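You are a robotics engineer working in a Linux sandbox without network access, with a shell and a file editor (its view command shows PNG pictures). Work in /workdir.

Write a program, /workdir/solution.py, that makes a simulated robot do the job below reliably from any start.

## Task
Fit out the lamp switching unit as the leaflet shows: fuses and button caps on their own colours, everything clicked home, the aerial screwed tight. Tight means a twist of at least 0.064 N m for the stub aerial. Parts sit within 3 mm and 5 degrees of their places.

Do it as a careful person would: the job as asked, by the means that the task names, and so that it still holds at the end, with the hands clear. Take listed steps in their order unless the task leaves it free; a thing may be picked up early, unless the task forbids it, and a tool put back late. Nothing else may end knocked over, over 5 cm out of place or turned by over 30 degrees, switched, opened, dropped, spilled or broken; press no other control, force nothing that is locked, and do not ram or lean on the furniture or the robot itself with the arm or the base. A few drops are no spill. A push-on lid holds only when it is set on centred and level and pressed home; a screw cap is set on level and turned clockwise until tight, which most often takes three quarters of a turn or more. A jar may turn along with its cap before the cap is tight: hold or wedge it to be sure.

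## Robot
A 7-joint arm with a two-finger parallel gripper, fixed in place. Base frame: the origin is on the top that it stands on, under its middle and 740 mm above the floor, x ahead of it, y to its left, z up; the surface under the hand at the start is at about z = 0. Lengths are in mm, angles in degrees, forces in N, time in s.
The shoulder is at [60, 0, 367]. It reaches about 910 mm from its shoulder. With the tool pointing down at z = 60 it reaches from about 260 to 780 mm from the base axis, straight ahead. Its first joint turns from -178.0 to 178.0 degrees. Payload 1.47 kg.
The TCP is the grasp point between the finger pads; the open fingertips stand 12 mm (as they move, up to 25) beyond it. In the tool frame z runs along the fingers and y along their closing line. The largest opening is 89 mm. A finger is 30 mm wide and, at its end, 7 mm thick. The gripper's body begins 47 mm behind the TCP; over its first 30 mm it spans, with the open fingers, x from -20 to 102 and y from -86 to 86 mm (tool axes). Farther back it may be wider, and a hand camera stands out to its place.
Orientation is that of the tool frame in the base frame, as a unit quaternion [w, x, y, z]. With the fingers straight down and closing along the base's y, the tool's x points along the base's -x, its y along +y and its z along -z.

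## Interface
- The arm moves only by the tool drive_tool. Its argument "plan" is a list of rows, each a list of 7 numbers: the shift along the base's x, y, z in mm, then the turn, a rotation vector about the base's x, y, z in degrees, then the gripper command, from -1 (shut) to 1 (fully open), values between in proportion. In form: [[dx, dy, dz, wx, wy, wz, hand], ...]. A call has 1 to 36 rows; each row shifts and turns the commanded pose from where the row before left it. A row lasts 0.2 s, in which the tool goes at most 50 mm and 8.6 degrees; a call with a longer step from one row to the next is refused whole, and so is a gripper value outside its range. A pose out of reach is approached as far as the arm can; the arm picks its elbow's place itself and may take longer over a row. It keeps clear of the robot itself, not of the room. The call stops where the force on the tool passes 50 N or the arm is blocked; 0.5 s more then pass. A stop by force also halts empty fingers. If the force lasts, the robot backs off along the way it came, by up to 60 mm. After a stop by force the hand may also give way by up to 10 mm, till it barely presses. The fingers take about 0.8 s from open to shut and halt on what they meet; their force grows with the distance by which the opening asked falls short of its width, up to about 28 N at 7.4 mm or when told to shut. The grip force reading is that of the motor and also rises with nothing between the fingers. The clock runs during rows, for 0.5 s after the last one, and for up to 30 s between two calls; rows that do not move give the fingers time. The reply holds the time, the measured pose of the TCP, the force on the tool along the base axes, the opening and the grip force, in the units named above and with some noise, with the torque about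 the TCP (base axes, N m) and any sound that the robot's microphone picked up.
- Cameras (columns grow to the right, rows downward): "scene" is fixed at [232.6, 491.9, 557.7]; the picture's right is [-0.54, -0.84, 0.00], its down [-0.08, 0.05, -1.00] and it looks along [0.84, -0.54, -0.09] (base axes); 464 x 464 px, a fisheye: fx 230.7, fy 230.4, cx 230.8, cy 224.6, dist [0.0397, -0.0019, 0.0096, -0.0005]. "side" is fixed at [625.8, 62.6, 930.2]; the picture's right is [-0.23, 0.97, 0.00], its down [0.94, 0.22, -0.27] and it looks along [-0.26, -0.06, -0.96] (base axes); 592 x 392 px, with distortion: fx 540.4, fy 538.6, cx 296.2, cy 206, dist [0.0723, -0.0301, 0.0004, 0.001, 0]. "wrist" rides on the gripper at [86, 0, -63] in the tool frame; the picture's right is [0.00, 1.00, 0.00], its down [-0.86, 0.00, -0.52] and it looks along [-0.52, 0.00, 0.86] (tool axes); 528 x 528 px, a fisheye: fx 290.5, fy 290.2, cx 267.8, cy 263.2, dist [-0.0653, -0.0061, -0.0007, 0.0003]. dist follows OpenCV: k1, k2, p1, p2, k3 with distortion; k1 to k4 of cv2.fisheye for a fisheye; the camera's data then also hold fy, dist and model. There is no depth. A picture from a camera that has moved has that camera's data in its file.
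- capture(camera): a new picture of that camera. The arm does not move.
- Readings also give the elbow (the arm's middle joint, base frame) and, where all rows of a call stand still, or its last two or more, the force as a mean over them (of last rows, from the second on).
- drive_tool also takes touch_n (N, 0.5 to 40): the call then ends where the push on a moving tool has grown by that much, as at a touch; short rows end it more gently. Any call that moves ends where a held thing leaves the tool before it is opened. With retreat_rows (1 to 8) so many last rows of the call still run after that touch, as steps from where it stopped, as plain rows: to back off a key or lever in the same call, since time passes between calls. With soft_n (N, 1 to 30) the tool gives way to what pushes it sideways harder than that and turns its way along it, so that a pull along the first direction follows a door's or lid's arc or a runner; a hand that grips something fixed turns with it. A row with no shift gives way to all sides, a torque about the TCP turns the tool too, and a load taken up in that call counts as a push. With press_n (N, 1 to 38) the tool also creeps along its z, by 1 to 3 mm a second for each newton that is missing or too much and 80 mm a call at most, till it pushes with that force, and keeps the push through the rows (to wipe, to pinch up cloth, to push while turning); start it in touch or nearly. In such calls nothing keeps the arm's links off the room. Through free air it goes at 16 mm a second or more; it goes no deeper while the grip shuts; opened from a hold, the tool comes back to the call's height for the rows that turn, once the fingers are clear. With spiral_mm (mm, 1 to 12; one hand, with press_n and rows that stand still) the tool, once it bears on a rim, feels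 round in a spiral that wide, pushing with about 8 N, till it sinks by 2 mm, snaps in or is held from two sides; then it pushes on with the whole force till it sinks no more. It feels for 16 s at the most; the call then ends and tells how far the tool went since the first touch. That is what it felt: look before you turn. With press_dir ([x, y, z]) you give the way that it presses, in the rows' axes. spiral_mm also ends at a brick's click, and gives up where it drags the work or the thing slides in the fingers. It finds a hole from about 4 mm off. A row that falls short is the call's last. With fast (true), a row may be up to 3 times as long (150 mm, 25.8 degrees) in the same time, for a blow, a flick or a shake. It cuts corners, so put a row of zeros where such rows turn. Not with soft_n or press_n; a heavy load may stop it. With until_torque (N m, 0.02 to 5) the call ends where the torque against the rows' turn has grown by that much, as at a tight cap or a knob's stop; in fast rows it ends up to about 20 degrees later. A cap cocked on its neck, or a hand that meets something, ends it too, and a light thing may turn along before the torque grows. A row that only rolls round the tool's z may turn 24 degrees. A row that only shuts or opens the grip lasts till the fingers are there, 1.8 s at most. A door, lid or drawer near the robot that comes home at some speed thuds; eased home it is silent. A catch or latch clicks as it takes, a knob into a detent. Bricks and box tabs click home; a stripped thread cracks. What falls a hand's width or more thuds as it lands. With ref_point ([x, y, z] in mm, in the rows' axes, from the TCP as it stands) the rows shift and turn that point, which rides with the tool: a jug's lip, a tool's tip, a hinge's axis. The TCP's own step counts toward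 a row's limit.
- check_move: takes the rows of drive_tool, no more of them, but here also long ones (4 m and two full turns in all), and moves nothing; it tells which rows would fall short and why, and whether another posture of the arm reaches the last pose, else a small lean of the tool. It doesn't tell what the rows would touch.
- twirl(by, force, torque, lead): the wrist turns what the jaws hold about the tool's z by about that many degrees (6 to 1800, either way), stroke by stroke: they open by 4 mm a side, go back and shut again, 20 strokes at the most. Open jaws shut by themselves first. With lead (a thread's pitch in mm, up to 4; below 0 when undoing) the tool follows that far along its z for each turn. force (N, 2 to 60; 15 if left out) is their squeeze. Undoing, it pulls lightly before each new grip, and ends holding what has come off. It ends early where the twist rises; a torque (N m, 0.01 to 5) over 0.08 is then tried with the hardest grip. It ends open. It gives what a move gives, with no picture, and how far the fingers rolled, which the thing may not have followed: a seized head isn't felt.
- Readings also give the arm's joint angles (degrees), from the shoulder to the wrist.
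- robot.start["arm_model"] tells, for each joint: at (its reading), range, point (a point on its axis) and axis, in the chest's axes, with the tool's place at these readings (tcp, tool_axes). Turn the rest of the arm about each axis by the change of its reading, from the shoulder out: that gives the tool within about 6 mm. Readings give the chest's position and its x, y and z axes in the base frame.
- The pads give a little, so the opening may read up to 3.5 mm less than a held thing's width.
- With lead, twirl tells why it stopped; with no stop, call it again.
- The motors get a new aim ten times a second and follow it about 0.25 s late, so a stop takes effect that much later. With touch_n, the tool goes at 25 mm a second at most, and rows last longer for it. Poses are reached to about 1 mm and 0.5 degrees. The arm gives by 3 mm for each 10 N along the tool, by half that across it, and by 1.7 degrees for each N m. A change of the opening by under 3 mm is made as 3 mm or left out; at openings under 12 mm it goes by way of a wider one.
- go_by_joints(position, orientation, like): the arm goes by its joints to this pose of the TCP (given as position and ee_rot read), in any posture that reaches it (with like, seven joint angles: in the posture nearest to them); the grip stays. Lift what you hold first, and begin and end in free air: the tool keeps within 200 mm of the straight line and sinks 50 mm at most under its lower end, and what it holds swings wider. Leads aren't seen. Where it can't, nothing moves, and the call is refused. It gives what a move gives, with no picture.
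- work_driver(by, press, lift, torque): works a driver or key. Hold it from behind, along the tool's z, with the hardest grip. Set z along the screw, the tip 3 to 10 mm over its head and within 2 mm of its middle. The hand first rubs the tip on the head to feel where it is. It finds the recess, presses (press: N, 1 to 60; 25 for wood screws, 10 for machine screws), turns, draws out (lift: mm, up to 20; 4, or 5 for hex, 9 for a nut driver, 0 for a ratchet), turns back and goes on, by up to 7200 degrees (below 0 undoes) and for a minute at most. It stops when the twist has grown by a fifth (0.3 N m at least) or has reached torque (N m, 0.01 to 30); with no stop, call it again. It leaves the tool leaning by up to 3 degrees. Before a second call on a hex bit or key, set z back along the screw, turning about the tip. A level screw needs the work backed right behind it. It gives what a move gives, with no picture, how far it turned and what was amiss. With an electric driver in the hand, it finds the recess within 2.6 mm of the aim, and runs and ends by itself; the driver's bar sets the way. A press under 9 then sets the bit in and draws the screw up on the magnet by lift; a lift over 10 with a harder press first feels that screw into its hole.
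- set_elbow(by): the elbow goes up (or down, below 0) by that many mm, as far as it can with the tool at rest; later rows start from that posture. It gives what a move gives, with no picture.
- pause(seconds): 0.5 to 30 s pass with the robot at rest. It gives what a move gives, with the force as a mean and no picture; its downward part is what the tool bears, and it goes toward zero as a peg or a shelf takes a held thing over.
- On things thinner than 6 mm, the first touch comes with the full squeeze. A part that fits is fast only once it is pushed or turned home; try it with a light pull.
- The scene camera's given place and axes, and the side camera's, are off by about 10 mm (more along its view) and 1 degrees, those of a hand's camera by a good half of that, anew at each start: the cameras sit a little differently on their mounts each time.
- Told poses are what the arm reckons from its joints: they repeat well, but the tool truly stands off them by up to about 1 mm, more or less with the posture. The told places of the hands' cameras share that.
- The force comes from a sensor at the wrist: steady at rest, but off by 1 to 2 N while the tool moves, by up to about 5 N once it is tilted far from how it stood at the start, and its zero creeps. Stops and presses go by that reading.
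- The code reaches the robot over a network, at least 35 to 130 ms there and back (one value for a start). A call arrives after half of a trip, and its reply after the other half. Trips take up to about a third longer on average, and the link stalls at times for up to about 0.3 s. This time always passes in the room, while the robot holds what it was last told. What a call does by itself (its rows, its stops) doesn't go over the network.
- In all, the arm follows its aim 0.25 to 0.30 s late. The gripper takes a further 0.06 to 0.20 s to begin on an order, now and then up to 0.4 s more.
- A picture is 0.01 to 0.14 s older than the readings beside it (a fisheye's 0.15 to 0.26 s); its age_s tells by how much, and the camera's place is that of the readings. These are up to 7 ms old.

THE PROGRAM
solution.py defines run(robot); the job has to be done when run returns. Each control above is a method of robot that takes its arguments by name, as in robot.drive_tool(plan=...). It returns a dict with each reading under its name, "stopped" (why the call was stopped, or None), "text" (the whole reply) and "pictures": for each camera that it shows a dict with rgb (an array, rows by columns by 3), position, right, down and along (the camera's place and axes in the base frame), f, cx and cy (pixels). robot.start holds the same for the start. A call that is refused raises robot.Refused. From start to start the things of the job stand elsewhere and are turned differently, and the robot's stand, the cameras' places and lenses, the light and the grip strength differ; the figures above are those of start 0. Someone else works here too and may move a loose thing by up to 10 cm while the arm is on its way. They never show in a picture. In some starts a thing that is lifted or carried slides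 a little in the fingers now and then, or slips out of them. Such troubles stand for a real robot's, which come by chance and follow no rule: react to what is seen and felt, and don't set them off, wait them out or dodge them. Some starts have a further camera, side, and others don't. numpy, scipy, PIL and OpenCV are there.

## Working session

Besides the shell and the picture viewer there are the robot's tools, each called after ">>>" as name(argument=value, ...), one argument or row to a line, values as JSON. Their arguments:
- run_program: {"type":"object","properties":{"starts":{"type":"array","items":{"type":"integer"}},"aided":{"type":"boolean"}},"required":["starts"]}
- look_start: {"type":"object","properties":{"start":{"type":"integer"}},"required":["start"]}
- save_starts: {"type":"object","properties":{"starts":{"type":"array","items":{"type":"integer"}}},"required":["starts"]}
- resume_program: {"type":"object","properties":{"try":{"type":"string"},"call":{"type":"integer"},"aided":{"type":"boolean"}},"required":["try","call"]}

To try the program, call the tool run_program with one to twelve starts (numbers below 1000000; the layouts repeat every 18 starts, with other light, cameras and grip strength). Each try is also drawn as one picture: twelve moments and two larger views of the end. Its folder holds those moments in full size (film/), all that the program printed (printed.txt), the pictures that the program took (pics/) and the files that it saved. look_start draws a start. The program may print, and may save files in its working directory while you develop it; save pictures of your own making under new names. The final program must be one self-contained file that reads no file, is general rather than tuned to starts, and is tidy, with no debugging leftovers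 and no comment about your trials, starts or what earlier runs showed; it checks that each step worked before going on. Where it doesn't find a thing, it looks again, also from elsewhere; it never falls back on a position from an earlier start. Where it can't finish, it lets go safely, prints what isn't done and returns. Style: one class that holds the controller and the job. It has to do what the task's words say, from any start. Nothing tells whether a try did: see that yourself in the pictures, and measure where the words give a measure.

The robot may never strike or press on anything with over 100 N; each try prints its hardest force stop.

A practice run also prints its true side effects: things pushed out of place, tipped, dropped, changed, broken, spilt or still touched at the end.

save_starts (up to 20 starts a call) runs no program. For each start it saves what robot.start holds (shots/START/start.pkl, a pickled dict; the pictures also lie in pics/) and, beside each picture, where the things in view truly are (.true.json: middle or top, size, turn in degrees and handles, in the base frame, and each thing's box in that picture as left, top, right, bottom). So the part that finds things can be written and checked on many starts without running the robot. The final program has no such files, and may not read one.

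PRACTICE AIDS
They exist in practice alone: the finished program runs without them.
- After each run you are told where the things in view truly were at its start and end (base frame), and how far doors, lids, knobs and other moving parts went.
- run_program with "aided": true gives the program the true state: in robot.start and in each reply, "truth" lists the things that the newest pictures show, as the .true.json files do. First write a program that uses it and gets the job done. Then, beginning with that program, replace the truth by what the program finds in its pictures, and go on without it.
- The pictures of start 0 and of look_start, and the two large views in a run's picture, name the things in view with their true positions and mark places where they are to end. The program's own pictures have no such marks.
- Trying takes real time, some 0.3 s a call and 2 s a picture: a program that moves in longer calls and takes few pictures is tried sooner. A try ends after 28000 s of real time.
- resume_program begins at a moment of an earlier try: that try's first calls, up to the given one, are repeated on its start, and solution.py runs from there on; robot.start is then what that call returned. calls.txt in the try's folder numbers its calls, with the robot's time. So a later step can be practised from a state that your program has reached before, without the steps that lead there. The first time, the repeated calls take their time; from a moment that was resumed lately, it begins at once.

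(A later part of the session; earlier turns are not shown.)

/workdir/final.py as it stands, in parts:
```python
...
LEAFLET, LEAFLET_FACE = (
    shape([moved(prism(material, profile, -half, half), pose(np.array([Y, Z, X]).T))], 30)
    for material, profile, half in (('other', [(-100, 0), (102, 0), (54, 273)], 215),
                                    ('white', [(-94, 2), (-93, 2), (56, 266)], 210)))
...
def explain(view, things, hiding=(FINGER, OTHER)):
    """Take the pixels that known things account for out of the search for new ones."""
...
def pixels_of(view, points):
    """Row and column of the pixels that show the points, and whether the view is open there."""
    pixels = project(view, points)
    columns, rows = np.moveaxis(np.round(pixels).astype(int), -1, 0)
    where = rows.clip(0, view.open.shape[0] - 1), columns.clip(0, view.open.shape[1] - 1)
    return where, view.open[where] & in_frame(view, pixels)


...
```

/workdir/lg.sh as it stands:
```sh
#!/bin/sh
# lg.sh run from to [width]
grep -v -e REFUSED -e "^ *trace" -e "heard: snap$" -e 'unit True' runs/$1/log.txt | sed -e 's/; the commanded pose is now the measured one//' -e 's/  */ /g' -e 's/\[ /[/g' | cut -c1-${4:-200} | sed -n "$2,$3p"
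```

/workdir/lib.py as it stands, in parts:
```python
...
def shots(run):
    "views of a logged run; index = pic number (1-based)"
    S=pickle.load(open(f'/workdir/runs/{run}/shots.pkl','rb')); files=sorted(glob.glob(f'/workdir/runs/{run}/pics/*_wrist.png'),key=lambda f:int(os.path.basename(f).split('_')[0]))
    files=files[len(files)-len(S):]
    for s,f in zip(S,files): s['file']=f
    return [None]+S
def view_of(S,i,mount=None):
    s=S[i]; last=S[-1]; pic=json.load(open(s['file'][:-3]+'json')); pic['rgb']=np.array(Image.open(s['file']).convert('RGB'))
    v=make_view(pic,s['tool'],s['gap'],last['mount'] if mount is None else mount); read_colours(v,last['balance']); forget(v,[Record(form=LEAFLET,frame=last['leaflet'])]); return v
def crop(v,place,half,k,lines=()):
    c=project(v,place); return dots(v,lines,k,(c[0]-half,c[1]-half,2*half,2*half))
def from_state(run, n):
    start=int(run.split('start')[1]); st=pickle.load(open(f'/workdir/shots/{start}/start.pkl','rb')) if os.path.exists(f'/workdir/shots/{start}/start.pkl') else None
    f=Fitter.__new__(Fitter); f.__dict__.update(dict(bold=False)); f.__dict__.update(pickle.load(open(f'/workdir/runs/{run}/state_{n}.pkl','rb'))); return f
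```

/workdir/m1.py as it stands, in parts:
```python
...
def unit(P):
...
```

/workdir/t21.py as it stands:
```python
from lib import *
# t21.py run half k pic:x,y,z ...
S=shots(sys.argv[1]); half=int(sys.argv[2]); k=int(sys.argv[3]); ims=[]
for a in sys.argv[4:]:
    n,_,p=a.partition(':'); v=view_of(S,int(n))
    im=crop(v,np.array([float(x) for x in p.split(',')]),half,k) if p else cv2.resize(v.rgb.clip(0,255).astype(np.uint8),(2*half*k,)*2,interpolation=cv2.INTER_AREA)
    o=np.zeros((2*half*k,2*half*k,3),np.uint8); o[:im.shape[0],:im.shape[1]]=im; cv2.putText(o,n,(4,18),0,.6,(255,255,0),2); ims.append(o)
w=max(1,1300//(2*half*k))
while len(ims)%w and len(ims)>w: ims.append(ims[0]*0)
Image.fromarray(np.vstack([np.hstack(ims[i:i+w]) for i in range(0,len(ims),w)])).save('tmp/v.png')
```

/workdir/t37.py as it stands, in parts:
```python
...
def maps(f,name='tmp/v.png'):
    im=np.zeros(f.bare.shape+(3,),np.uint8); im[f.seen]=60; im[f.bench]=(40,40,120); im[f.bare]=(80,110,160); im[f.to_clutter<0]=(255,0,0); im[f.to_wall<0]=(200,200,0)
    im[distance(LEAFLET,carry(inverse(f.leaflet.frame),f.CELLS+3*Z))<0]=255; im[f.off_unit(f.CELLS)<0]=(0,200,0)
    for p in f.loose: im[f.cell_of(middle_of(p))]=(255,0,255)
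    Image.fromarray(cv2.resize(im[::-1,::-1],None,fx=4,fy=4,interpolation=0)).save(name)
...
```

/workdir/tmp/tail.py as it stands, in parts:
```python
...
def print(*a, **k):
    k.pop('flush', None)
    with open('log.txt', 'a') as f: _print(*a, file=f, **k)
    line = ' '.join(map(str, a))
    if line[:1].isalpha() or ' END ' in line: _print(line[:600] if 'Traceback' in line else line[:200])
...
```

View /workdir/runs/038_start122/film.png

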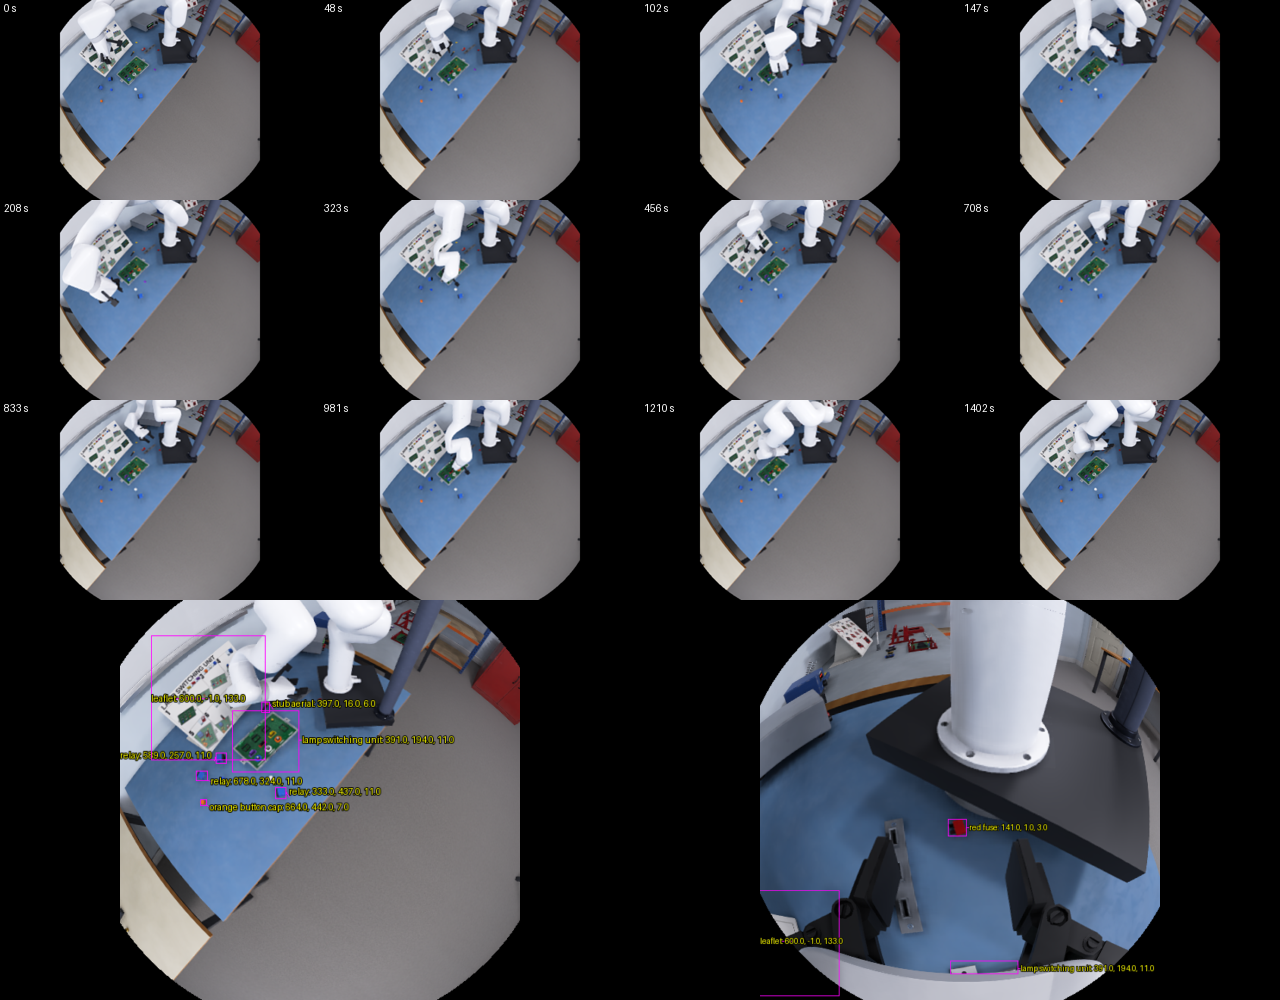

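```bash
cd /workdir; ./lg.sh 038_start122 1 75 240; grep -c . runs/038_start122/log.txt; grep "stopped\|heard" runs/038_start122/log.txt | cut -c1-160
```

```text
#14 t19/36 survey 6 unit [392.6 190. -137.3] leaflet [599. -7.1 -127. ]
#22 t41/69 study (('purple', 'red', 'yellow'), ('blue', 'white', 'orange')) mount [4.91, 0.28, 4.59, 0.03, 0.32, -0.5] unit [390.5 194.2 0.3 -0.1 0.3 -136.7] leaflet [599.7 0.9 -126.4]
 racrac[230.3 -22.5 6.5] up[0. -0. 1.] m0.58 s0.51 | whicap[367.3 378.2 6.5] up[-0. -0. 1.] m0.67 s0.80 | blucap[572.9 355.7 6.5] up[-0. -0. 1.] m0.63 s0.96 | yelfus[363.7 -131.7 2.6] up[0. 1. 0.] m0.54 s0.67 | braaer[395.9 17.4 6. ] up[0. 
 pic11 stock: purfus[205.9 218.5 2.6] up[-0. 1. -0.] m0.32 s0.49
#27 t55/81 FOUND purfus[202.4 213.8 2.6] up[-0. 1. 0.] m0.39 s0.68 []
#32 t64/90 pick pic13 purfus[203.1 214.4 2.6] up[-0. 1. 0.] m0.49 s0.80 direct tot5.4 [217. 231. 25.] h-130 t59 gap31 q [10. 63. 50. 100. -28. 99. -150.]
purple fuse: the fingers did not close on it
 pic15 stock: purfus[135.9 170.7 2.6] up[-0. 1. -0.] m0.39 s0.42
 pic16 stock: purfus[139.2 175.7 2.6] up[-0. 1. -0.] m0.30 s0.29
#60 t112/130 FOUND purfus[135. 170.6 2.6] up[0. 1. 0.] m0.36 s0.42 []
purple fuse: the arm has no clear way to it
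 pic19 stock: purfus[139.4 175.9 2.6] up[-0. 1. -0.] m0.30 s0.37
#77 t147/168 FOUND purfus[135.9 170.6 2.6] up[0. 1. 0.] m0.36 s0.40 []
#86 t165/187 pick pic21 purfus[136.8 170.6 2.6] up[0. 1. 0.] m0.33 s0.54 CARRY tot12.7 [154. 182. 26.] h-145 t60 gap33 q [19. 40. 26. 124. -1. 78. -162.]
 gap 19.6 hold-planned [-0. -0.1 0. ] [0.7 0. -0.6]
#106 t203/220 put down purfus[290. 320. 2.6] up[-0. 1. 0.] m1.00 s1.00
 pic23 stock: blurel[332.8 436.1 10.5] up[0. 1. -0.] m0.49 s0.73 | whicap[367.8 376.8 6.5] up[-0. 0. -1.] m0.71 s0.80 | purfus[289. 316.4 2.6] up[-0. 1. 0.] m0.47 s0.82
#111 t211/228 FOUND purfus[289. 316.4 2.6] up[-0. 1. 0.] m0.47 s0.82 []
purple fuse: it lies too near something else
 pic26 stock: blurel[333.2 437. 10.5] up[0. 1. 0.] m0.27 s0.75 | whicap[368.8 377. 6.5] up[0. -0. 1.] m0.71 s0.81 | purfus[289.3 317.3 2.6] up[-0. 1. -0.] m0.43 s0.83
#123 t231/249 FOUND purfus[289.3 317.3 2.6] up[-0. 1. -0.] m0.43 s0.83 []
purple fuse: it lies too near something else
 pic29 stock: blurel[334. 437.3 10.5] up[0. 1. 0.] m0.38 s0.89 | purfus[290.7 317.6 2.6] up[0. 1. 0.] m0.46 s0.73 | whicap[369.5 377.2 6.5] up[0. -0. 1.] m0.49 s0.76
#135 t251/269 FOUND purfus[290.7 317.6 2.6] up[0. 1. 0.] m0.46 s0.73 []
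#141 t259/276 pick pic30 purfus[290. 317.4 2.6] up[0. 1. 0.] m0.38 s0.66 direct tot11.9 [306. 332. 25.] h-136 t59 gap31 q [38. 76. 26. 49. -13. 117. -164.]
 gap 18.8 hold-planned [0. 0. -0.] [0.2 -0. 0.3]
 inhand sup0.69 shift [0.2 0.2] True mid [444.2 256.3 35.4] moved [-0. -0. 0.1] []
#159 t290/302 insert purple fuse [428. 274. 49.] h133 t-31 lean [0. 0.5] short 0 q [48. 33. -2. 124. -54. 38. -39.]
 push 1.3:0.2 2.0:0.3 3.4:1.5 3.8:2.9 4.6:3.8 4.9:4.5 5.3:6.4 5.3:6.4 5.7:7.9 6.7:8.6 7.0:9.2 7.4:11.2 7.6:11.7 8.2:13.8 8.3:13.9 12.2:8.2 12.3:9.3 12.5:11.4 12.6:14.1 side [0.2 -0.7] F [0.9 -0.9]
 in: tool-mouth [-0.1 0. -9.7] unit z -0.0 fast True
#193 t334/350 gauge pic33 purple fuse rise 0.2 fast True ['0.86*0.94', '0.86*0.94', '0.47*0.90', '0.47*0.90', '0.23*0.59', '0.16*0.48'] []
 pic34 stock: redfus[151.9 0.4 2.6] up[0. 1. 0.] m0.30 s0.73
#197 t340/356 FOUND redfus[151.9 0.4 2.6] up[0. 1. 0.] m0.30 s0.73 []
#202 t354/369 pick pic35 redfus[153.3 -0. 2.6] up[0. 1. 0.] m0.27 s0.69 CARRY tot13.7 [164. -5. 26.] h154 t60 gap37 q [-49. 30. 24. 143. -4. 69. -167.]
 #212 drive_tool stopped in row 3: the held thing left the tool
red fuse: it slipped out of the fingers
 pic37 stock: braaer[396.2 18.3 6. ] up[-0. 1. -0.1] m0.52 s0.49 | redrad[291.5 -24.1 6. ] up[0. 0. 1.] m0.26 s0.63
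 pic38 stock: braaer[395.8 17.2 6. ] up[-0. 1. -0.1] m0.50 s0.66 | redrad[291.3 -24.4 6. ] up[0. 0. 1.] m0.40 s0.95 | whicap[317.1 118.4 22.5] up[-0. 0. 1.] m0.61 s0.19 | yelfus[363.3 -134.2 2.6] up[-0. 1. -0.] m0.57 s0.59 | redfus[137.3 2.
#221 t386/398 search pic38 [297. 32. 141.] h6 t-20
 pic39 stock: redfus[140.9 6.1 9.8] up[-0. -0. -1.] m0.39 s0.37
 pic41 stock: redfus[140.4 0. 2.6] up[0. 1. -0.] m0.35 s0.62
#231 t399/414 FOUND redfus[140.6 0.1 2.6] up[0. 1. -0.] m0.25 s0.52 []
red fuse: the arm has no clear way to it
 pic44 stock: redfus[140.2 1.5 2.6] up[0. 1. -0.] m0.34 s0.57
#240 t418/437 FOUND redfus[141.2 0.9 2.6] up[0. 1. -0.] m0.30 s0.63 []
red fuse: the arm has no clear way to it
 pic47 stock: redfus[141.3 0.3 2.6] up[0. 1. -0.] m0.22 s0.46
#252 t443/463 FOUND redfus[141.4 1.3 2.6] up[0. 1. -0.] m0.20 s0.57 []
red fuse: the arm has no clear way to it
 pic50 stock: redfus[144.1 -1.8 9.8] up[-0. 0. 1.] m0.23 s0.36
#265 t468/490 FOUND redfus[141.1 0.8 2.6] up[0. 1. 0.] m0.18 s0.66 []
red fuse: the arm has no clear way to it
 pic53 stock: redfus[140.9 1. 2.6] up[0. 1. -0.] m0.36 s0.68
#273 t485/509 FOUND redfus[140.9 1. 2.6] up[0. 1. -0.] m0.36 s0.68 []
red fuse: the arm has no clear way to it
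 pic55 stock: redfus[141.4 0.4 2.6] up[0. 1. -0.] m0.31 s0.74
#281 t503/528 FOUND redfus[141.4 0.4 2.6] up[0. 1. -0.] m0.31 s0.74 []
red fuse: the arm has no clear way to it
 pic57 stock: redfus[136.6 4.7 2.6] up[0. 1. -0.] m0.25 s0.49
#293 t529/556 FOUND redfus[141.5 0.4 2.6] up[0. 1. -0.] m0.21 s0.66 []
red fuse: the arm has no clear way to it
 pic60 stock: redfus[143.3 -2. 9.8] up[-0. 0. 1.] m0.33 s0.39
#306 t554/582 FOUND redfus[141.6 0.9 2.6] up[-0. 1. -0.] m0.19 s0.61 []
red fuse: the arm has no clear way to it
 pic63 stock: redfus[143.7 -1.6 9.8] up[0. -0. 1.] m0.24 s0.37
 pic65 stock: redfus[141.8 1.3 2.6] up[0. 1. 0.] m0.18 s0.73
#320 t582/617 FOUND redfus[141.8 1.3 2.6] up[0. 1. 0.] m0.18 s0.73 []
red fuse: the arm has no clear way to it
 pic67 stock: redfus[141.2 1.3 2.6] up[-0. 1. 0.] m0.18 s0.71
#328 t602/644 FOUND redfus[141.2 1.3 2.6] up[-0. 1. 0.] m0.18 s0.71 []
red fuse: the arm has no clear way to it
 pic69 stock: redfus[136.3 7.1 2.6] up[-0. 1. -0.] m0.23 s0.54
#340 t626/674 FOUND redfus[136.2 7.1 2.6] up[-0. 1. -0.] m0.21 s0.45 []
red fuse: the arm has no clear way to it
 pic72 stock: redfus[141.7 1.7 2.6] up[0. 1. 0.] m0.17 s0.77
304
   #179 drive_tool heard: snap
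   #212 drive_tool stopped in row 3: the held thing left the tool; the commanded pose is now the measured one
   #544 drive_tool heard: snap
```

```bash
cd /workdir && ls runs/038_start122/film | head -20; python - <<'E'
from PIL import Image
import glob
fs=sorted(glob.glob('runs/038_start122/film/*'))
ims=[Image.open(f).convert('RGB') for f in fs]; print([i.size for i in ims][:3])
w,h=ims[0].size
crops=[i.crop((int(.15*w),0,int(.75*w),int(.35*h))).resize((int(.6*w*1.5),int(.35*h*1.5)),Image.LANCZOS) for i in ims[:12]]
W,H=crops[0].size
o=Image.new('RGB',(3*W,4*H))
for k,c in enumerate(crops): o.paste(c,(k%3*W,k//3*H))
o.save('tmp/v.png')
E
cat t37.py
```

```text
00_0s.png
01_48s.png
02_102s.png
03_147s.png
04_208s.png
05_323s.png
06_456s.png
07_708s.png
08_833s.png
09_981s.png
10_1210s.png
11_1402s.png
[(640, 400), (640, 400), (640, 400)]
from lib import *
def why(f,way,things):
    out={}
    for gap in way.gaps:
        for nm,points,margin in zip(('fing','body'),hand_points(round(gap)),(0.6,5)):
            P=carry(np.array(way.path),points).reshape(-1,3); cell=f.cell_of(P); h=P[:,2]
            c=dict(stand=distance(STAND,P).min()-3,wall=(f.to_wall[cell]-50*(h>130)).min()-3,clutter=np.maximum(f.to_clutter[cell],h-115).min()-3,leaf=distance(LEAFLET,carry(inverse(f.leaflet.frame),P)).min()-3)
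            if nm=='body': c['table']=h.min()-6
            for t in things: c[getattr(t,'kind','unit')+str(middle_of(t)[:2].round())]=distance(t.form,carry(inverse(t.frame),P[P[:,2]<85])).min()-margin if (P[:,2]<85).any() else 9
            for k,v in c.items():
                if v<0: out[nm+':'+k]=round(min(out.get(nm+':'+k,0),v),1)
    if not out and not f.reachable([way]): out['reach']=1
    return out
def ang(T): return f'{T[:3,3].round()} h{bearing(np.cross(T[:3,1],-Z)):.0f} t{np.degrees(np.arctan2(T[2,0],-T[2,2])):.0f}'
def maps(f,name='tmp/v.png'):
    im=np.zeros(f.bare.shape+(3,),np.uint8); im[f.seen]=60; im[f.bench]=(40,40,120); im[f.bare]=(80,110,160); im[f.to_clutter<0]=(255,0,0); im[f.to_wall<0]=(200,200,0)
    im[distance(LEAFLET,carry(inverse(f.leaflet.frame),f.CELLS+3*Z))<0]=255; im[f.off_unit(f.CELLS)<0]=(0,200,0)
    for p in f.loose: im[f.cell_of(middle_of(p))]=(255,0,255)
    Image.fromarray(cv2.resize(im[::-1,::-1],None,fx=4,fy=4,interpolation=0)).save(name)
if __name__=='__main__':
    from collections import Counter
    f=from_state(sys.argv[1],int(sys.argv[2])); seat=f.seats[int(sys.argv[3])]; maps(f)
    print([(p.colour,p.kind,middle_of(p).round().tolist(),round(p.match,2),round(getattr(p,'support',0),2)) for p in f.loose]); print('leaflet',six(f.leaflet.frame))
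    part=max([p for p in f.loose if (p.kind,p.colour)==(seat.kind,seat.colour)],key=lambda p:p.match); things=f.things_but(part)
    for w in fitting_grips(part)[:20:2]:
        print('fit',ang(w.path[-1]),why(f,w,things),'| seat',[why(f,s,things) for s in seatings(w.held,f.home_of(seat))[:2]])
    C=Counter(tuple(sorted(why(f,w,things))) for w in carrying_grips(part)[::3]); print(*C.most_common(12),sep='\n')
```

View /workdir/tmp/v.png

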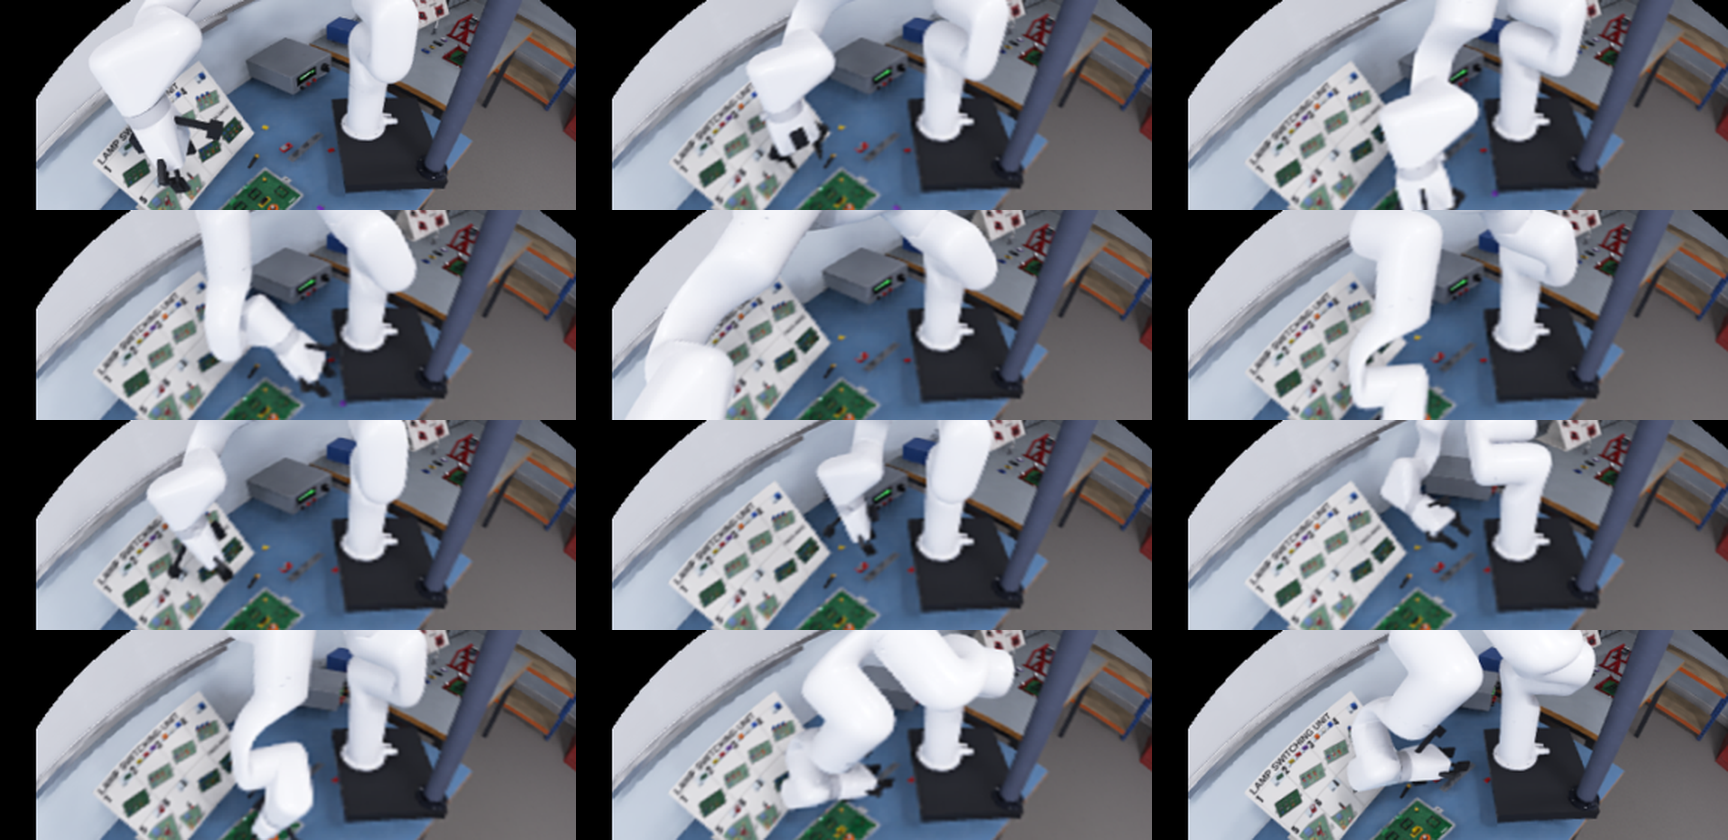

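```bash
cd /workdir && awk '/t6[5-9][0-9]\//,/t8[5-9][0-9]\//' runs/038_start122/log.txt | grep -v "unit True\|trace" | sed -e 's/  */ /g' | cut -c1-220 | head -50; ls runs/038_start122 | grep state | tr '\n' ' '; python - <<'E'
from t37 import *
ims=[]
import glob
ns=sorted(int(f.split('_')[-1][:-4]) for f in glob.glob('runs/038_start122/state_*.pkl'))
for n in (ns[0],[n for n in ns if n>360][0],[n for n in ns if n>440][0]):
    f=from_state('038_start122',n); maps(f); ims.append(np.array(Image.open('tmp/v.png'))[100:,200:620])
Image.fromarray(np.hstack(ims)).save('tmp/v.png')
E
```

```text
 pic74 stock: redfus[143.2 4. 9.5] up[-1. -0. -0.] m0.25 s0.41
#358 t665/720 FOUND redfus[141.2 1.6 2.6] up[0. 1. 0.] m0.20 s0.56 []
red fuse: the arm has no clear way to it
 pic77 stock: redfus[141.5 1.4 2.6] up[0. 1. 0.] m0.20 s0.71
#364 t680/738 FOUND redfus[141.5 1.4 2.6] up[0. 1. 0.] m0.20 s0.71 []
red fuse: the arm has no clear way to it
 pic79 stock: redfus[136.6 6.4 2.6] up[-0. 1. -0.] m0.20 s0.52
 pic81 stock: braaer[395.9 16.9 6. ] up[-0. 1. -0.1] m0.50 s0.68 | redrad[291.6 -24.6 6. ] up[0. 0. 1.] m0.35 s0.96 | whicap[331. 100.5 22.5] up[-0. 0. 1.] m0.64 s0.26 | yelfus[ 363.5 -134.7 2.6] up[-0. 1. -0.] m0.57 s0.
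#378 t705/768 search pic81 [297. 16. 140.] h3 t-20
 pic82 stock: 
 pic83 stock: yelfus[ 368. -129.7 2.6] up[0. 1. 0.] m0.55 s0.88 | redfus[288.1 -21.2 2.6] up[0. 1. 0.] m0.57 s0.00 | redfus[141.8 1.6 2.6] up[0. 1. 0.] m0.38 s0.00
#385 t717/780 search pic83 [ 119. -375. 168.] h-17 t35
 pic84 stock: redrad[291.5 -24. 6. ] up[-0. 0. 1.] m0.45 s1.00 | braaer[395.5 17.6 6. ] up[-0. 1. -0.1] m0.40 s0.95
 pic85 stock: redrad[291.2 -24.4 6. ] up[-0. 0. 1.] m0.44 s1.00 | braaer[395. 17.2 6. ] up[-0. 1. -0.1] m0.42 s0.82 | yelfus[ 362.7 -133. 2.6] up[-0. 1. 0.] m0.67 s0.86 | redfus[139.4 0.5 2.6] up[ 0. 1. -0.] m0.21 s0.73
#396 t731/793 search pic85 [290. -28. 177.] h96 t20
 pic86 stock: redrad[292. -25.7 6. ] up[ 0. -0. 1.] m0.24 s0.88 | yelfus[ 363.2 -134.8 2.6] up[-0. 1. 0.] m0.52 s0.71 | yelfus[387.4 0.4 9.7] up[ 0. 0. -1.] m0.20 s0.00
#403 t742/802 search pic86 [ 56. -240. 119.] h88 t65
 pic87 stock: redfus[288.5 -33.9 2.6] up[ 0. 1. -0.] m0.44 s0.23 | redfus[136.5 3.3 2.6] up[ 0. 1. -0.] m0.34 s0.64 | yelfus[ 357.3 -137.5 2.6] up[0. 1. 0.] m0.45 s0.00
#409 t756/819 search pic87 [109. 311. 192.] h50 t-20
 pic88 stock: redrad[292.9 -24.7 6. ] up[-0. 0. 1.] m0.52 s0.97 | braaer[397.4 16.7 6. ] up[-0. 1. -0.1] m0.36 s0.94 | braaer[ 358.8 -133.8 27. ] up[-0. 0. 1.] m0.27 s0.08
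 pic89 stock: redrad[292.5 -23.8 6. ] up[ 0. -0. 1.] m0.45 s1.00 | yelfus[ 363.6 -133.1 2.6] up[ 0. 1. -0.] m0.38 s0.69 | braaer[402.2 11.5 6. ] up[ 0. 1. -0.1] m0.57 s0.86 | redfus[135.9 6. 2.6] up[0. 1. 0.] m0.34 s0.49
#414 t771/832 search pic89 [294. -22. 176.] h-116 t20
 pic90 stock: redrad[291.7 -23.7 6. ] up[0. 0. 1.] m0.39 s0.91 | braaer[396.1 17.8 6. ] up[ 0. 1. -0.1] m0.51 s0.80 | yelfus[ 362.8 -133.5 2.6] up[-0. 1. 0.] m0.66 s0.61 | whicap[402.4 170.1 22.5] up[-0. 0. 1.] m0.62 s0.
#416 t774/837 search pic90 [332. -1. 168.] h-52 t-0
 pic91 stock: blurel[676.8 325.3 10.5] up[-0. 1. -0.] m0.46 s0.94 | blurel[588.2 258.3 10.5] up[-0. 1. 0.] m0.65 s0.85 | oracap[662.3 442.6 6.5] up[0. 0. 1.] m0.50 s1.00
#420 t782/843 search pic91 [742. 279. 177.] h10 t20
 pic92 stock: oracap[661.9 443. 6.5] up[-0. -0. 1.] m0.62 s0.70
#423 t786/847 search pic92 [529. 562. 177.] h87 t20
 pic93 stock: yelfus[ 363.6 -132.6 2.6] up[0. 1. 0.] m0.53 s0.00 | redfus[286.7 -28.2 9.8] up[ 0. -0. -1.] m0.39 s0.32
#429 t798/858 search pic93 [ 79. -406. 168.] h18 t35
red fuse: it is not to be found
 pic95 stock: redfus[140.5 5.1 9.8] up[ 0. -0. -1.] m0.37 s0.39
 pic97 stock: braaer[395.8 17.9 6. ] up[-0. 1. -0.1] m0.50 s0.56 | redrad[291.4 -24.6 6. ] up[0. 0. 1.] m0.26 s0.70
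 pic98 stock: redfus[140.7 0.4 2.6] up[0. 1. 0.] m0.19 s0.60
#454 t840/900 FOUND redfus[141.2 1.8 2.6] up[ 0. 1. -0.] m0.17 s0.53 []
red fuse: the arm has no clear way to it
state_106.pkl state_120.pkl state_132.pkl state_153.pkl state_193.pkl state_216.pkl state_22.pkl state_234.pkl state_243.pkl state_255.pkl state_269.pkl state_277.pkl state_285.pkl state_296.pkl state_310.pkl state_324.pkl state_332.pkl state_342.pkl state_350.pkl state_360.pkl state_368.pkl state_435.pkl state_457.pkl state_468.pkl state_48.pkl state_483.pkl state_495.pkl state_520.pkl state_555.pkl state_566.pkl state_580.pkl state_589.pkl state_603.pkl state_611.pkl state_621.pkl state_629.pkl state_637.pkl state_645.pkl state_653.pkl state_661.pkl state_669.pkl state_677.pkl state_687.pkl state_69.pkl state_695.pkl state_703.pkl state_713.pkl state_723.pkl state_731.pkl state_98.pkl 
```

View /workdir/tmp/v.png

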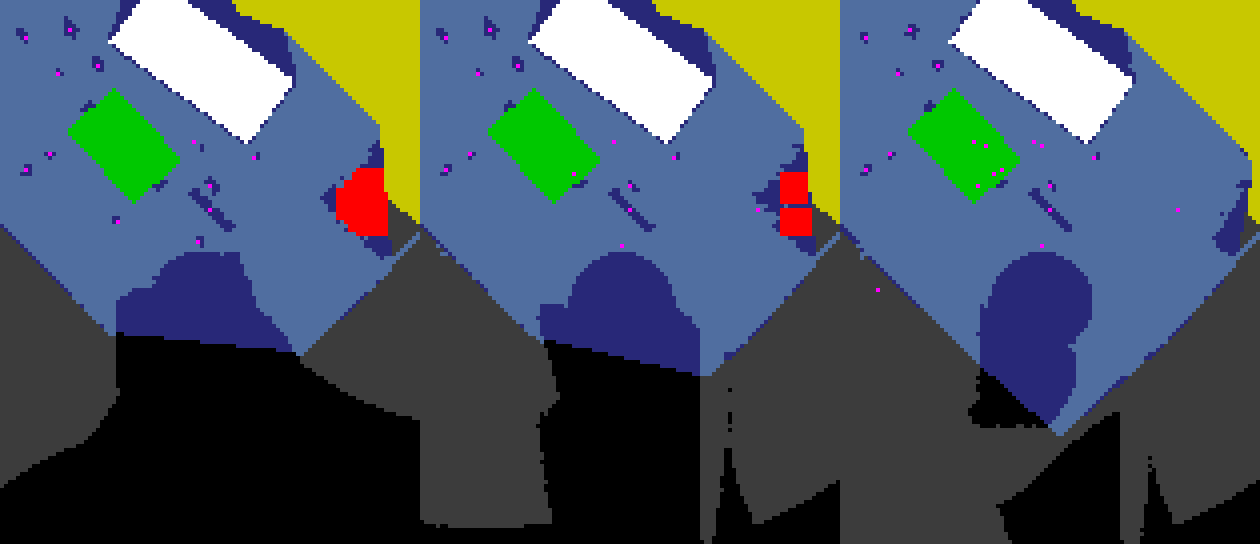

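```bash
cd /workdir && python t37.py 038_start122 277 1 2>&1 | cut -c1-330; python - <<'E'
from t37 import *
S=shots('038_start122'); f=from_state('038_start122',22)
cells=f.CELLS[f.to_clutter<0]; print(cells.min(0),cells.max(0))
for i in range(1,90):
    v=view_of(S,i); explain(v,[Record(form=LEAFLET,frame=f.leaflet.frame),Record(form=f.unit.form,frame=f.unit.frame)])
    w,sh=pixels_of(v,cells); 
    if sh.any() and (v.ground[w][sh]>.3).any(): print(i,sh.sum(),(v.floor[w][sh]>.4).sum(),(v.ground[w][sh]>.3).sum(),end=' | ')
E
python t21.py 038_start122 160 1 1 2 3 38 83 85 86 87
```

```text
[('rack', 'rack', [230.0, -23.0, 7.0], np.float64(0.58), np.float64(0.51)), ('blue', 'cap', [573.0, 356.0, 7.0], np.float64(0.63), np.float64(0.96)), ('blue', 'relay', [588.0, 258.0, 11.0], np.float64(0.36), np.float64(0.93)), ('blue', 'relay', [676.0, 325.0, 11.0], np.float64(0.35), np.float64(0.8)), ('orange', 'cap', [662.0, 4
leaflet [ 599.68    0.86   -1.99    0.      0.   -126.43]
fit [126.  15.  25.] h-44 t59 {'fing:stand': np.float64(-33.4), 'body:stand': np.float64(-45.7)} | seat [{}, {}]
fit [126.  15.  25.] h-44 t59 {'fing:stand': np.float64(-34.5), 'body:stand': np.float64(-54.6)} | seat [{}, {}]
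fit [125.  16.  25.] h-44 t59 {'fing:stand': np.float64(-31.4), 'body:stand': np.float64(-45.7)} | seat [{}, {}]
fit [125.  16.  25.] h-44 t62 {'fing:stand': np.float64(-33.1), 'body:stand': np.float64(-40.2)} | seat [{'fing:unit[390. 194.]': np.float64(-0.3)}, {}]
fit [125.  16.  25.] h-44 t62 {'fing:stand': np.float64(-34.4), 'body:stand': np.float64(-55.7)} | seat [{'fing:unit[390. 194.]': np.float64(-0.3)}, {}]
fit [125.  17.  25.] h-44 t62 {'fing:stand': np.float64(-32.6), 'body:stand': np.float64(-39.2)} | seat [{}, {}]
(('body:stand', 'fing:stand'), 928)
(('body:rack[230. -23.]', 'fing:stand'), 9)
(('fing:stand',), 8)
(('body:stand',), 2)
(('body:rack[230. -23.]',), 1)
[ 170. -460.    0.] [ 330. -340.    0.]
11 185 32 36 | 13 185 9 10 | 14 148 1 2 | 18 159 7 7 | 22 1 1 1 | 24 172 13 16 | 25 153 3 3 | 27 174 8 10 | 28 154 3 3 | 30 164 4 6 | 31 169 26 34 | 32 156 33 38 | 33 164 25 25 | 36 157 5 6 | 38 30 4 4 | 39 185 6 6 | 42 185 7 8 | 43 108 4 4 | 45 185 7 7 | 46 100 2 3 | 48 185 5 5 | 52 96 3 3 | 54 97 2 2 | 56 104 5 5 | 58 15 3 3 | 59 90 2 2 | 62 112 4 6 | 65 134 7 9 | 66 97 3 4 | 67 131 6 7 | 68 91 2 3 | 69 131 7 7 | 71 92 3 3 | 72 140 5 7 | 73 91 2 2 | 74 132 5 6 | 76 96 2 2 | 77 134 6 6 | 79 134 8 8 | 81 18 3 3 | 82 185 5 5 | 83 185 72 72 | 87 185 166 170 | 89 17 17 17 | 
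```

View /workdir/tmp/v.png

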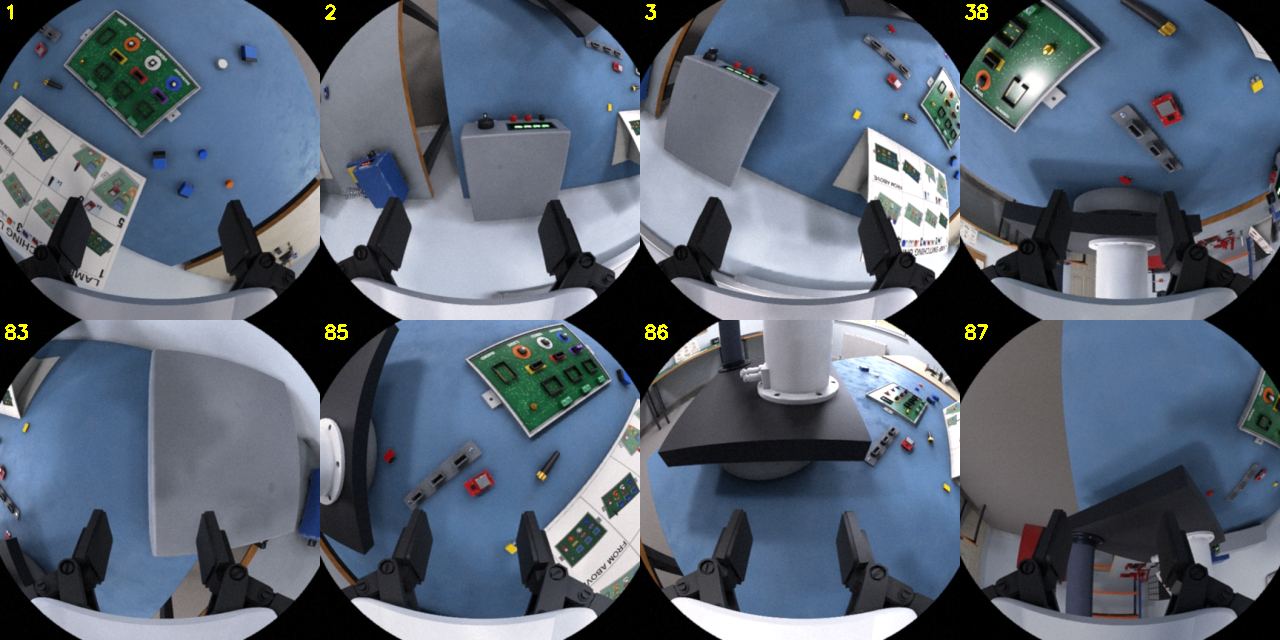

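```bash
cd /workdir && n=$(grep -n "white cap: it slipped" runs/038_start125/log.txt | head -1 | cut -d: -f1); sed -n "$((n-8)),$((n+105))p" runs/038_start125/log.txt | grep -v "unit True\|trace\|follow unit" | sed -e 's/  */ /g' | cut -c1-210
```

```text
 push 1.5:-0.1 2.7:0.0 4.8:0.9 5.0:2.4 5.6:3.5 8.1:0.7 9.3:1.6 9.3:2.6 9.4:4.6 9.4:5.8 9.5:6.9 9.5:8.7 9.7:10.0 10.4:10.1 10.4:12.2 10.4:13.5 side [0.7 2. ] F [1.3 4.7]
 in: tool-mouth [ 0.4 1.2 -7.2] unit z 0.6 fast True
#365 t525/593 gauge pic39 blue cap rise 0.1 fast True ['0.81*0.97', '0.81*0.97', '0.79*0.96', '0.21*0.76'] []
 pic40 stock: blurel[495.2 -43.7 10.5] up[ 0. 1. -0.] m0.46 s0.56 | blurel[ 391.5 -151.1 10.5] up[ 0. 1. -0.] m0.49 s0.87 | whicap[427.7 -91.4 6.5] up[ 0. -0. 1.] m0.52 s0.81
#368 t530/598 FOUND whicap[427.7 -91.4 6.5] up[ 0. -0. 1.] m0.52 s0.81 []
#371 t534/603 pick pic41 whicap[427.8 -91.2 6.5] up[ 0. -0. 1.] m0.52 s0.83 direct tot1.0 [428. -91. 29.] h-4 t-0 gap32 q [-15. 14. 1. 148. -1. 19. -9.]
white cap: it slipped out of the fingers
 #386 drive_tool heard: thud
 pic43 stock: redrad[ 601.7 -156.6 6. ] up[-0. 0. 1.] m0.44 s0.99 | blurel[495.8 -41.6 10.5] up[0. 1. 0.] m0.40 s0.84 | blurel[ 393. -148.8 10.5] up[0. 1. 0.] m0.45 s0.95 | blurel[420.5 32.4 10.5] up[-0. 1. 0.]
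#388 t559/626 search pic43 [ 483. -100. 168.] h-12 t0
 pic44 stock: blurel[ 392.7 -149.7 10.5] up[0. 1. 0.] m0.34 s0.93
 pic45 stock: whicap[ 442.6 -293. 22.5] up[-0. -0. 1.] m0.32 s0.38
#394 t568/640 FOUND whicap[ 440.9 -291.1 19.4] up[0.5 0.2 0.8] m0.33 s0.64 propped []
#397 t575/651 pick pic47 whicap[ 440.8 -291.2 19.4] up[0.5 0.2 0.8] m0.35 s0.61 CARRY tot0.8 [ 442. -285. 43.] h74 t-1 gap32 q [ -38. 24. 1. 127. -1. 29. -110.]
 gap 19.2 hold-planned [ 0. -0.2 -0. ] [ 0.1 -0. -0.4]
white cap: the place to put it down is taken
white cap: the place to put it down is taken
white cap: the place to put it down is taken
white cap: the place to put it down is taken
white cap: the place to put it down is taken
white cap: the place to put it down is taken
white cap: the place to put it down is taken
 #452 go_by_joints stopped: the held thing left the tool; the commanded pose is now the measured one
white cap: it slipped out of the fingers
 pic62 stock: redrad[ 601.8 -156.8 6. ] up[0. 0. 1.] m0.29 s0.94 | blurel[496.1 -42. 10.5] up[0. 1. 0.] m0.40 s0.88 | whicap[ 462.5 -426.7 26. ] up[-0. 1. -0.] m0.55 s0.22 | braaer[ 670.3 -199. 6. ] up[-0. 1. -
#457 t699/850 search pic62 [ 475. -319. 168.] h-34 t0
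 pic63 stock: 
 pic64 stock: whicap[ 466.5 -309.4 22.5] up[ 0. -0. 1.] m0.40 s0.19
#463 t708/861 FOUND whicap[ 468.8 -303.2 19.6] up[-0.5 0.8 0.2] m0.39 s0.39 propped []
white cap: it lies too near something else
 pic68 stock: whicap[ 467.2 -303.5 18.1] up[ 0. 1. -0.] m0.44 s0.61
#473 t729/885 FOUND whicap[ 467.6 -302.9 17.8] up[-0. 1. -0.1] m0.41 s0.72 propped []
#476 t737/893 pick pic70 whicap[ 467.2 -302.6 17.7] up[-0. 1. -0.1] m0.29 s0.66 CARRY tot2.7 [ 462. -298. 43.] h-39 t-4 gap32 q [-37. 27. 0. 122. 0. 31. 4.]
 gap 19.2 hold-planned [-0. 0. 0.] [-0. 0. -0.]
#494 t772/930 put down whicap[ 330. -230. 10.] up[-0. 1. 0.] m1.00 s1.00
 pic72 stock: blurel[ 392.7 -150.1 10.5] up[0. 1. 0.] m0.42 s0.74 | whicap[ 327.2 -230.2 6.5] up[-0. -0. 1.] m0.45 s0.22
#499 t779/937 FOUND whicap[ 329.1 -232.8 10. ] up[-0. 1. -0.] m0.55 s0.69 []
#503 t786/945 pick pic74 whicap[ 328.8 -234.1 10. ] up[-0. 1. -0.] m0.48 s0.69 direct tot4.1 [ 320. -250. 27.] h60 t60 gap32 q [ -96. 45. 25. 114. 24. 72. -150.]
 gap 18.3 hold-planned [ 0. 0. -0.] [ 0.2 -0. -0.1]
 inhand sup0.29 shift [0.1 0.2] True mid [ 495. -360.6 35.9] moved [0. 0. 0.2] []
#521 t816/973 insert white cap [ 511. -362. 45.] h-5 t-30 lean [-0.3 0.4] short 0 q [-33. 68. -1. 57. -13. 83. -24.]
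 push 0.1:1.6 0.4:3.2 0.6:4.4 1.2:5.3 1.2:5.0 1.5:7.2 1.6:9.0 2.4:9.1 2.9:9.2 3.6:10.5 3.6:10.9 4.0:11.7 4.1:12.1 4.6:12.7 5.3:13.1 5.8:12.9 6.1:12.2 7.2:11.7 8.2:11.6 9.4:12.0 9.5:14.7 9.6:15.1 side [ 5.5 -8.1
 in: tool-mouth [ 6.3 -8.2 -5.8] unit z 0.6 fast False
#560 t863/1048 gauge pic78 white cap rise None fast False ['0.12*0.34', '0.23*0.29', '0.25*0.30', '0.21*0.30'] []
white cap: it is not in its socket
 pic80 stock: redrad[ 602.5 -156.7 6. ] up[0. 0. 1.] m0.31 s0.93 | blurel[497.8 -45.2 10.5] up[-0. 1. 0.] m0.52 s0.40 | braaer[ 671.4 -198.7 6. ] up[ 0. 1. -0.1] m0.45 s0.94 | whicap[ 514.8 -356.6 14.4] up[-0. 
#565 t869/1055 search pic80 [ 484. -356. 176.] h-36 t20
 pic81 stock: whicap[ 520. -360.1 26. ] up[-0. 1. 0.] m0.37 s0.49
#570 t876/1063 FOUND whicap[ 515.8 -357.6 19.4] up[-0.1 1. 0.2] m0.32 s0.68 propped []
#575 t885/1072 pick pic83 whicap[ 515.9 -357. 19.4] up[-0.1 1. 0.2] m0.45 s0.67 CARRY tot1.7 [ 515. -357. 43.] h-14 t-0 gap32 q [-38. 39. -0. 101. 0. 40. -28.]
 #586 drive_tool stopped in row 4: the held thing left the tool; the commanded pose is now the measured one
white cap: it slipped out of the fingers
 #587 drive_tool stopped in row 2: the held thing left the tool; the commanded pose is now the measured one
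 pic85 stock: redrad[ 602.1 -156.3 6. ] up[0. 0. 1.] m0.33 s0.92 | braaer[ 671.1 -198.2 6. ] up[-0. 1. -0.1] m0.45 s0.92 | whicap[ 513.5 -354.8 14.5] up[0. 0. 1.] m0.30 s0.50
#592 t908/1090 search pic85 [ 514. -356. 176.] h-34 t20
 pic86 stock: whicap[ 519.6 -354.1 26. ] up[ 0. 1. -0.] m0.24 s0.46
#596 t914/1098 FOUND whicap[ 519.1 -357.3 19.7] up[-0. 1. 0.3] m0.25 s0.68 propped []
#599 t920/1104 pick pic88 whicap[ 518.8 -356.9 19.6] up[-0. 1. 0.2] m0.38 s0.61 CARRY tot1.9 [ 514. -356. 39.] h-10 t11 gap32 q [-39. 34. 0. 114. 16. 21. -42.]
 gap 20.0 hold-planned [ 0. -0.4 -0. ] [-0.9 0. -0.8]
#618 t957/1136 put down whicap[ 290. -290. 10.] up[-0. 1. 0.] m1.00 s1.00
 pic90 stock: whicap[ 288.8 -291.1 6.5] up[0. 0. 1.] m0.62 s0.36
#623 t966/1144 FOUND whicap[ 290.9 -293.6 10. ] up[0. 1. 0.] m0.57 s0.53 []
#627 t972/1151 pick pic92 whicap[ 292.3 -294. 10. ] up[0. 1. 0.] m0.63 s0.76 direct tot4.3 [ 292. -312. 27.] h90 t60 gap32 q [ -87. 62. 25. 79. 4. 98. -152.]
 gap 20.0 hold-planned [-0. 0.5 -0. ] [-0.2 0. -0.2]
 inhand sup0.35 shift [0. 0.3] True mid [ 494.3 -361.1 36.5] moved [ 0. -0. 0.3] []
#641 t997/1174 insert white cap [ 512. -362. 45.] h-5 t-30 lean [-0.3 0.4] short 0 q [-33. 68. -1. 55. -13. 84. -24.]
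 #657 drive_tool heard: snap
```

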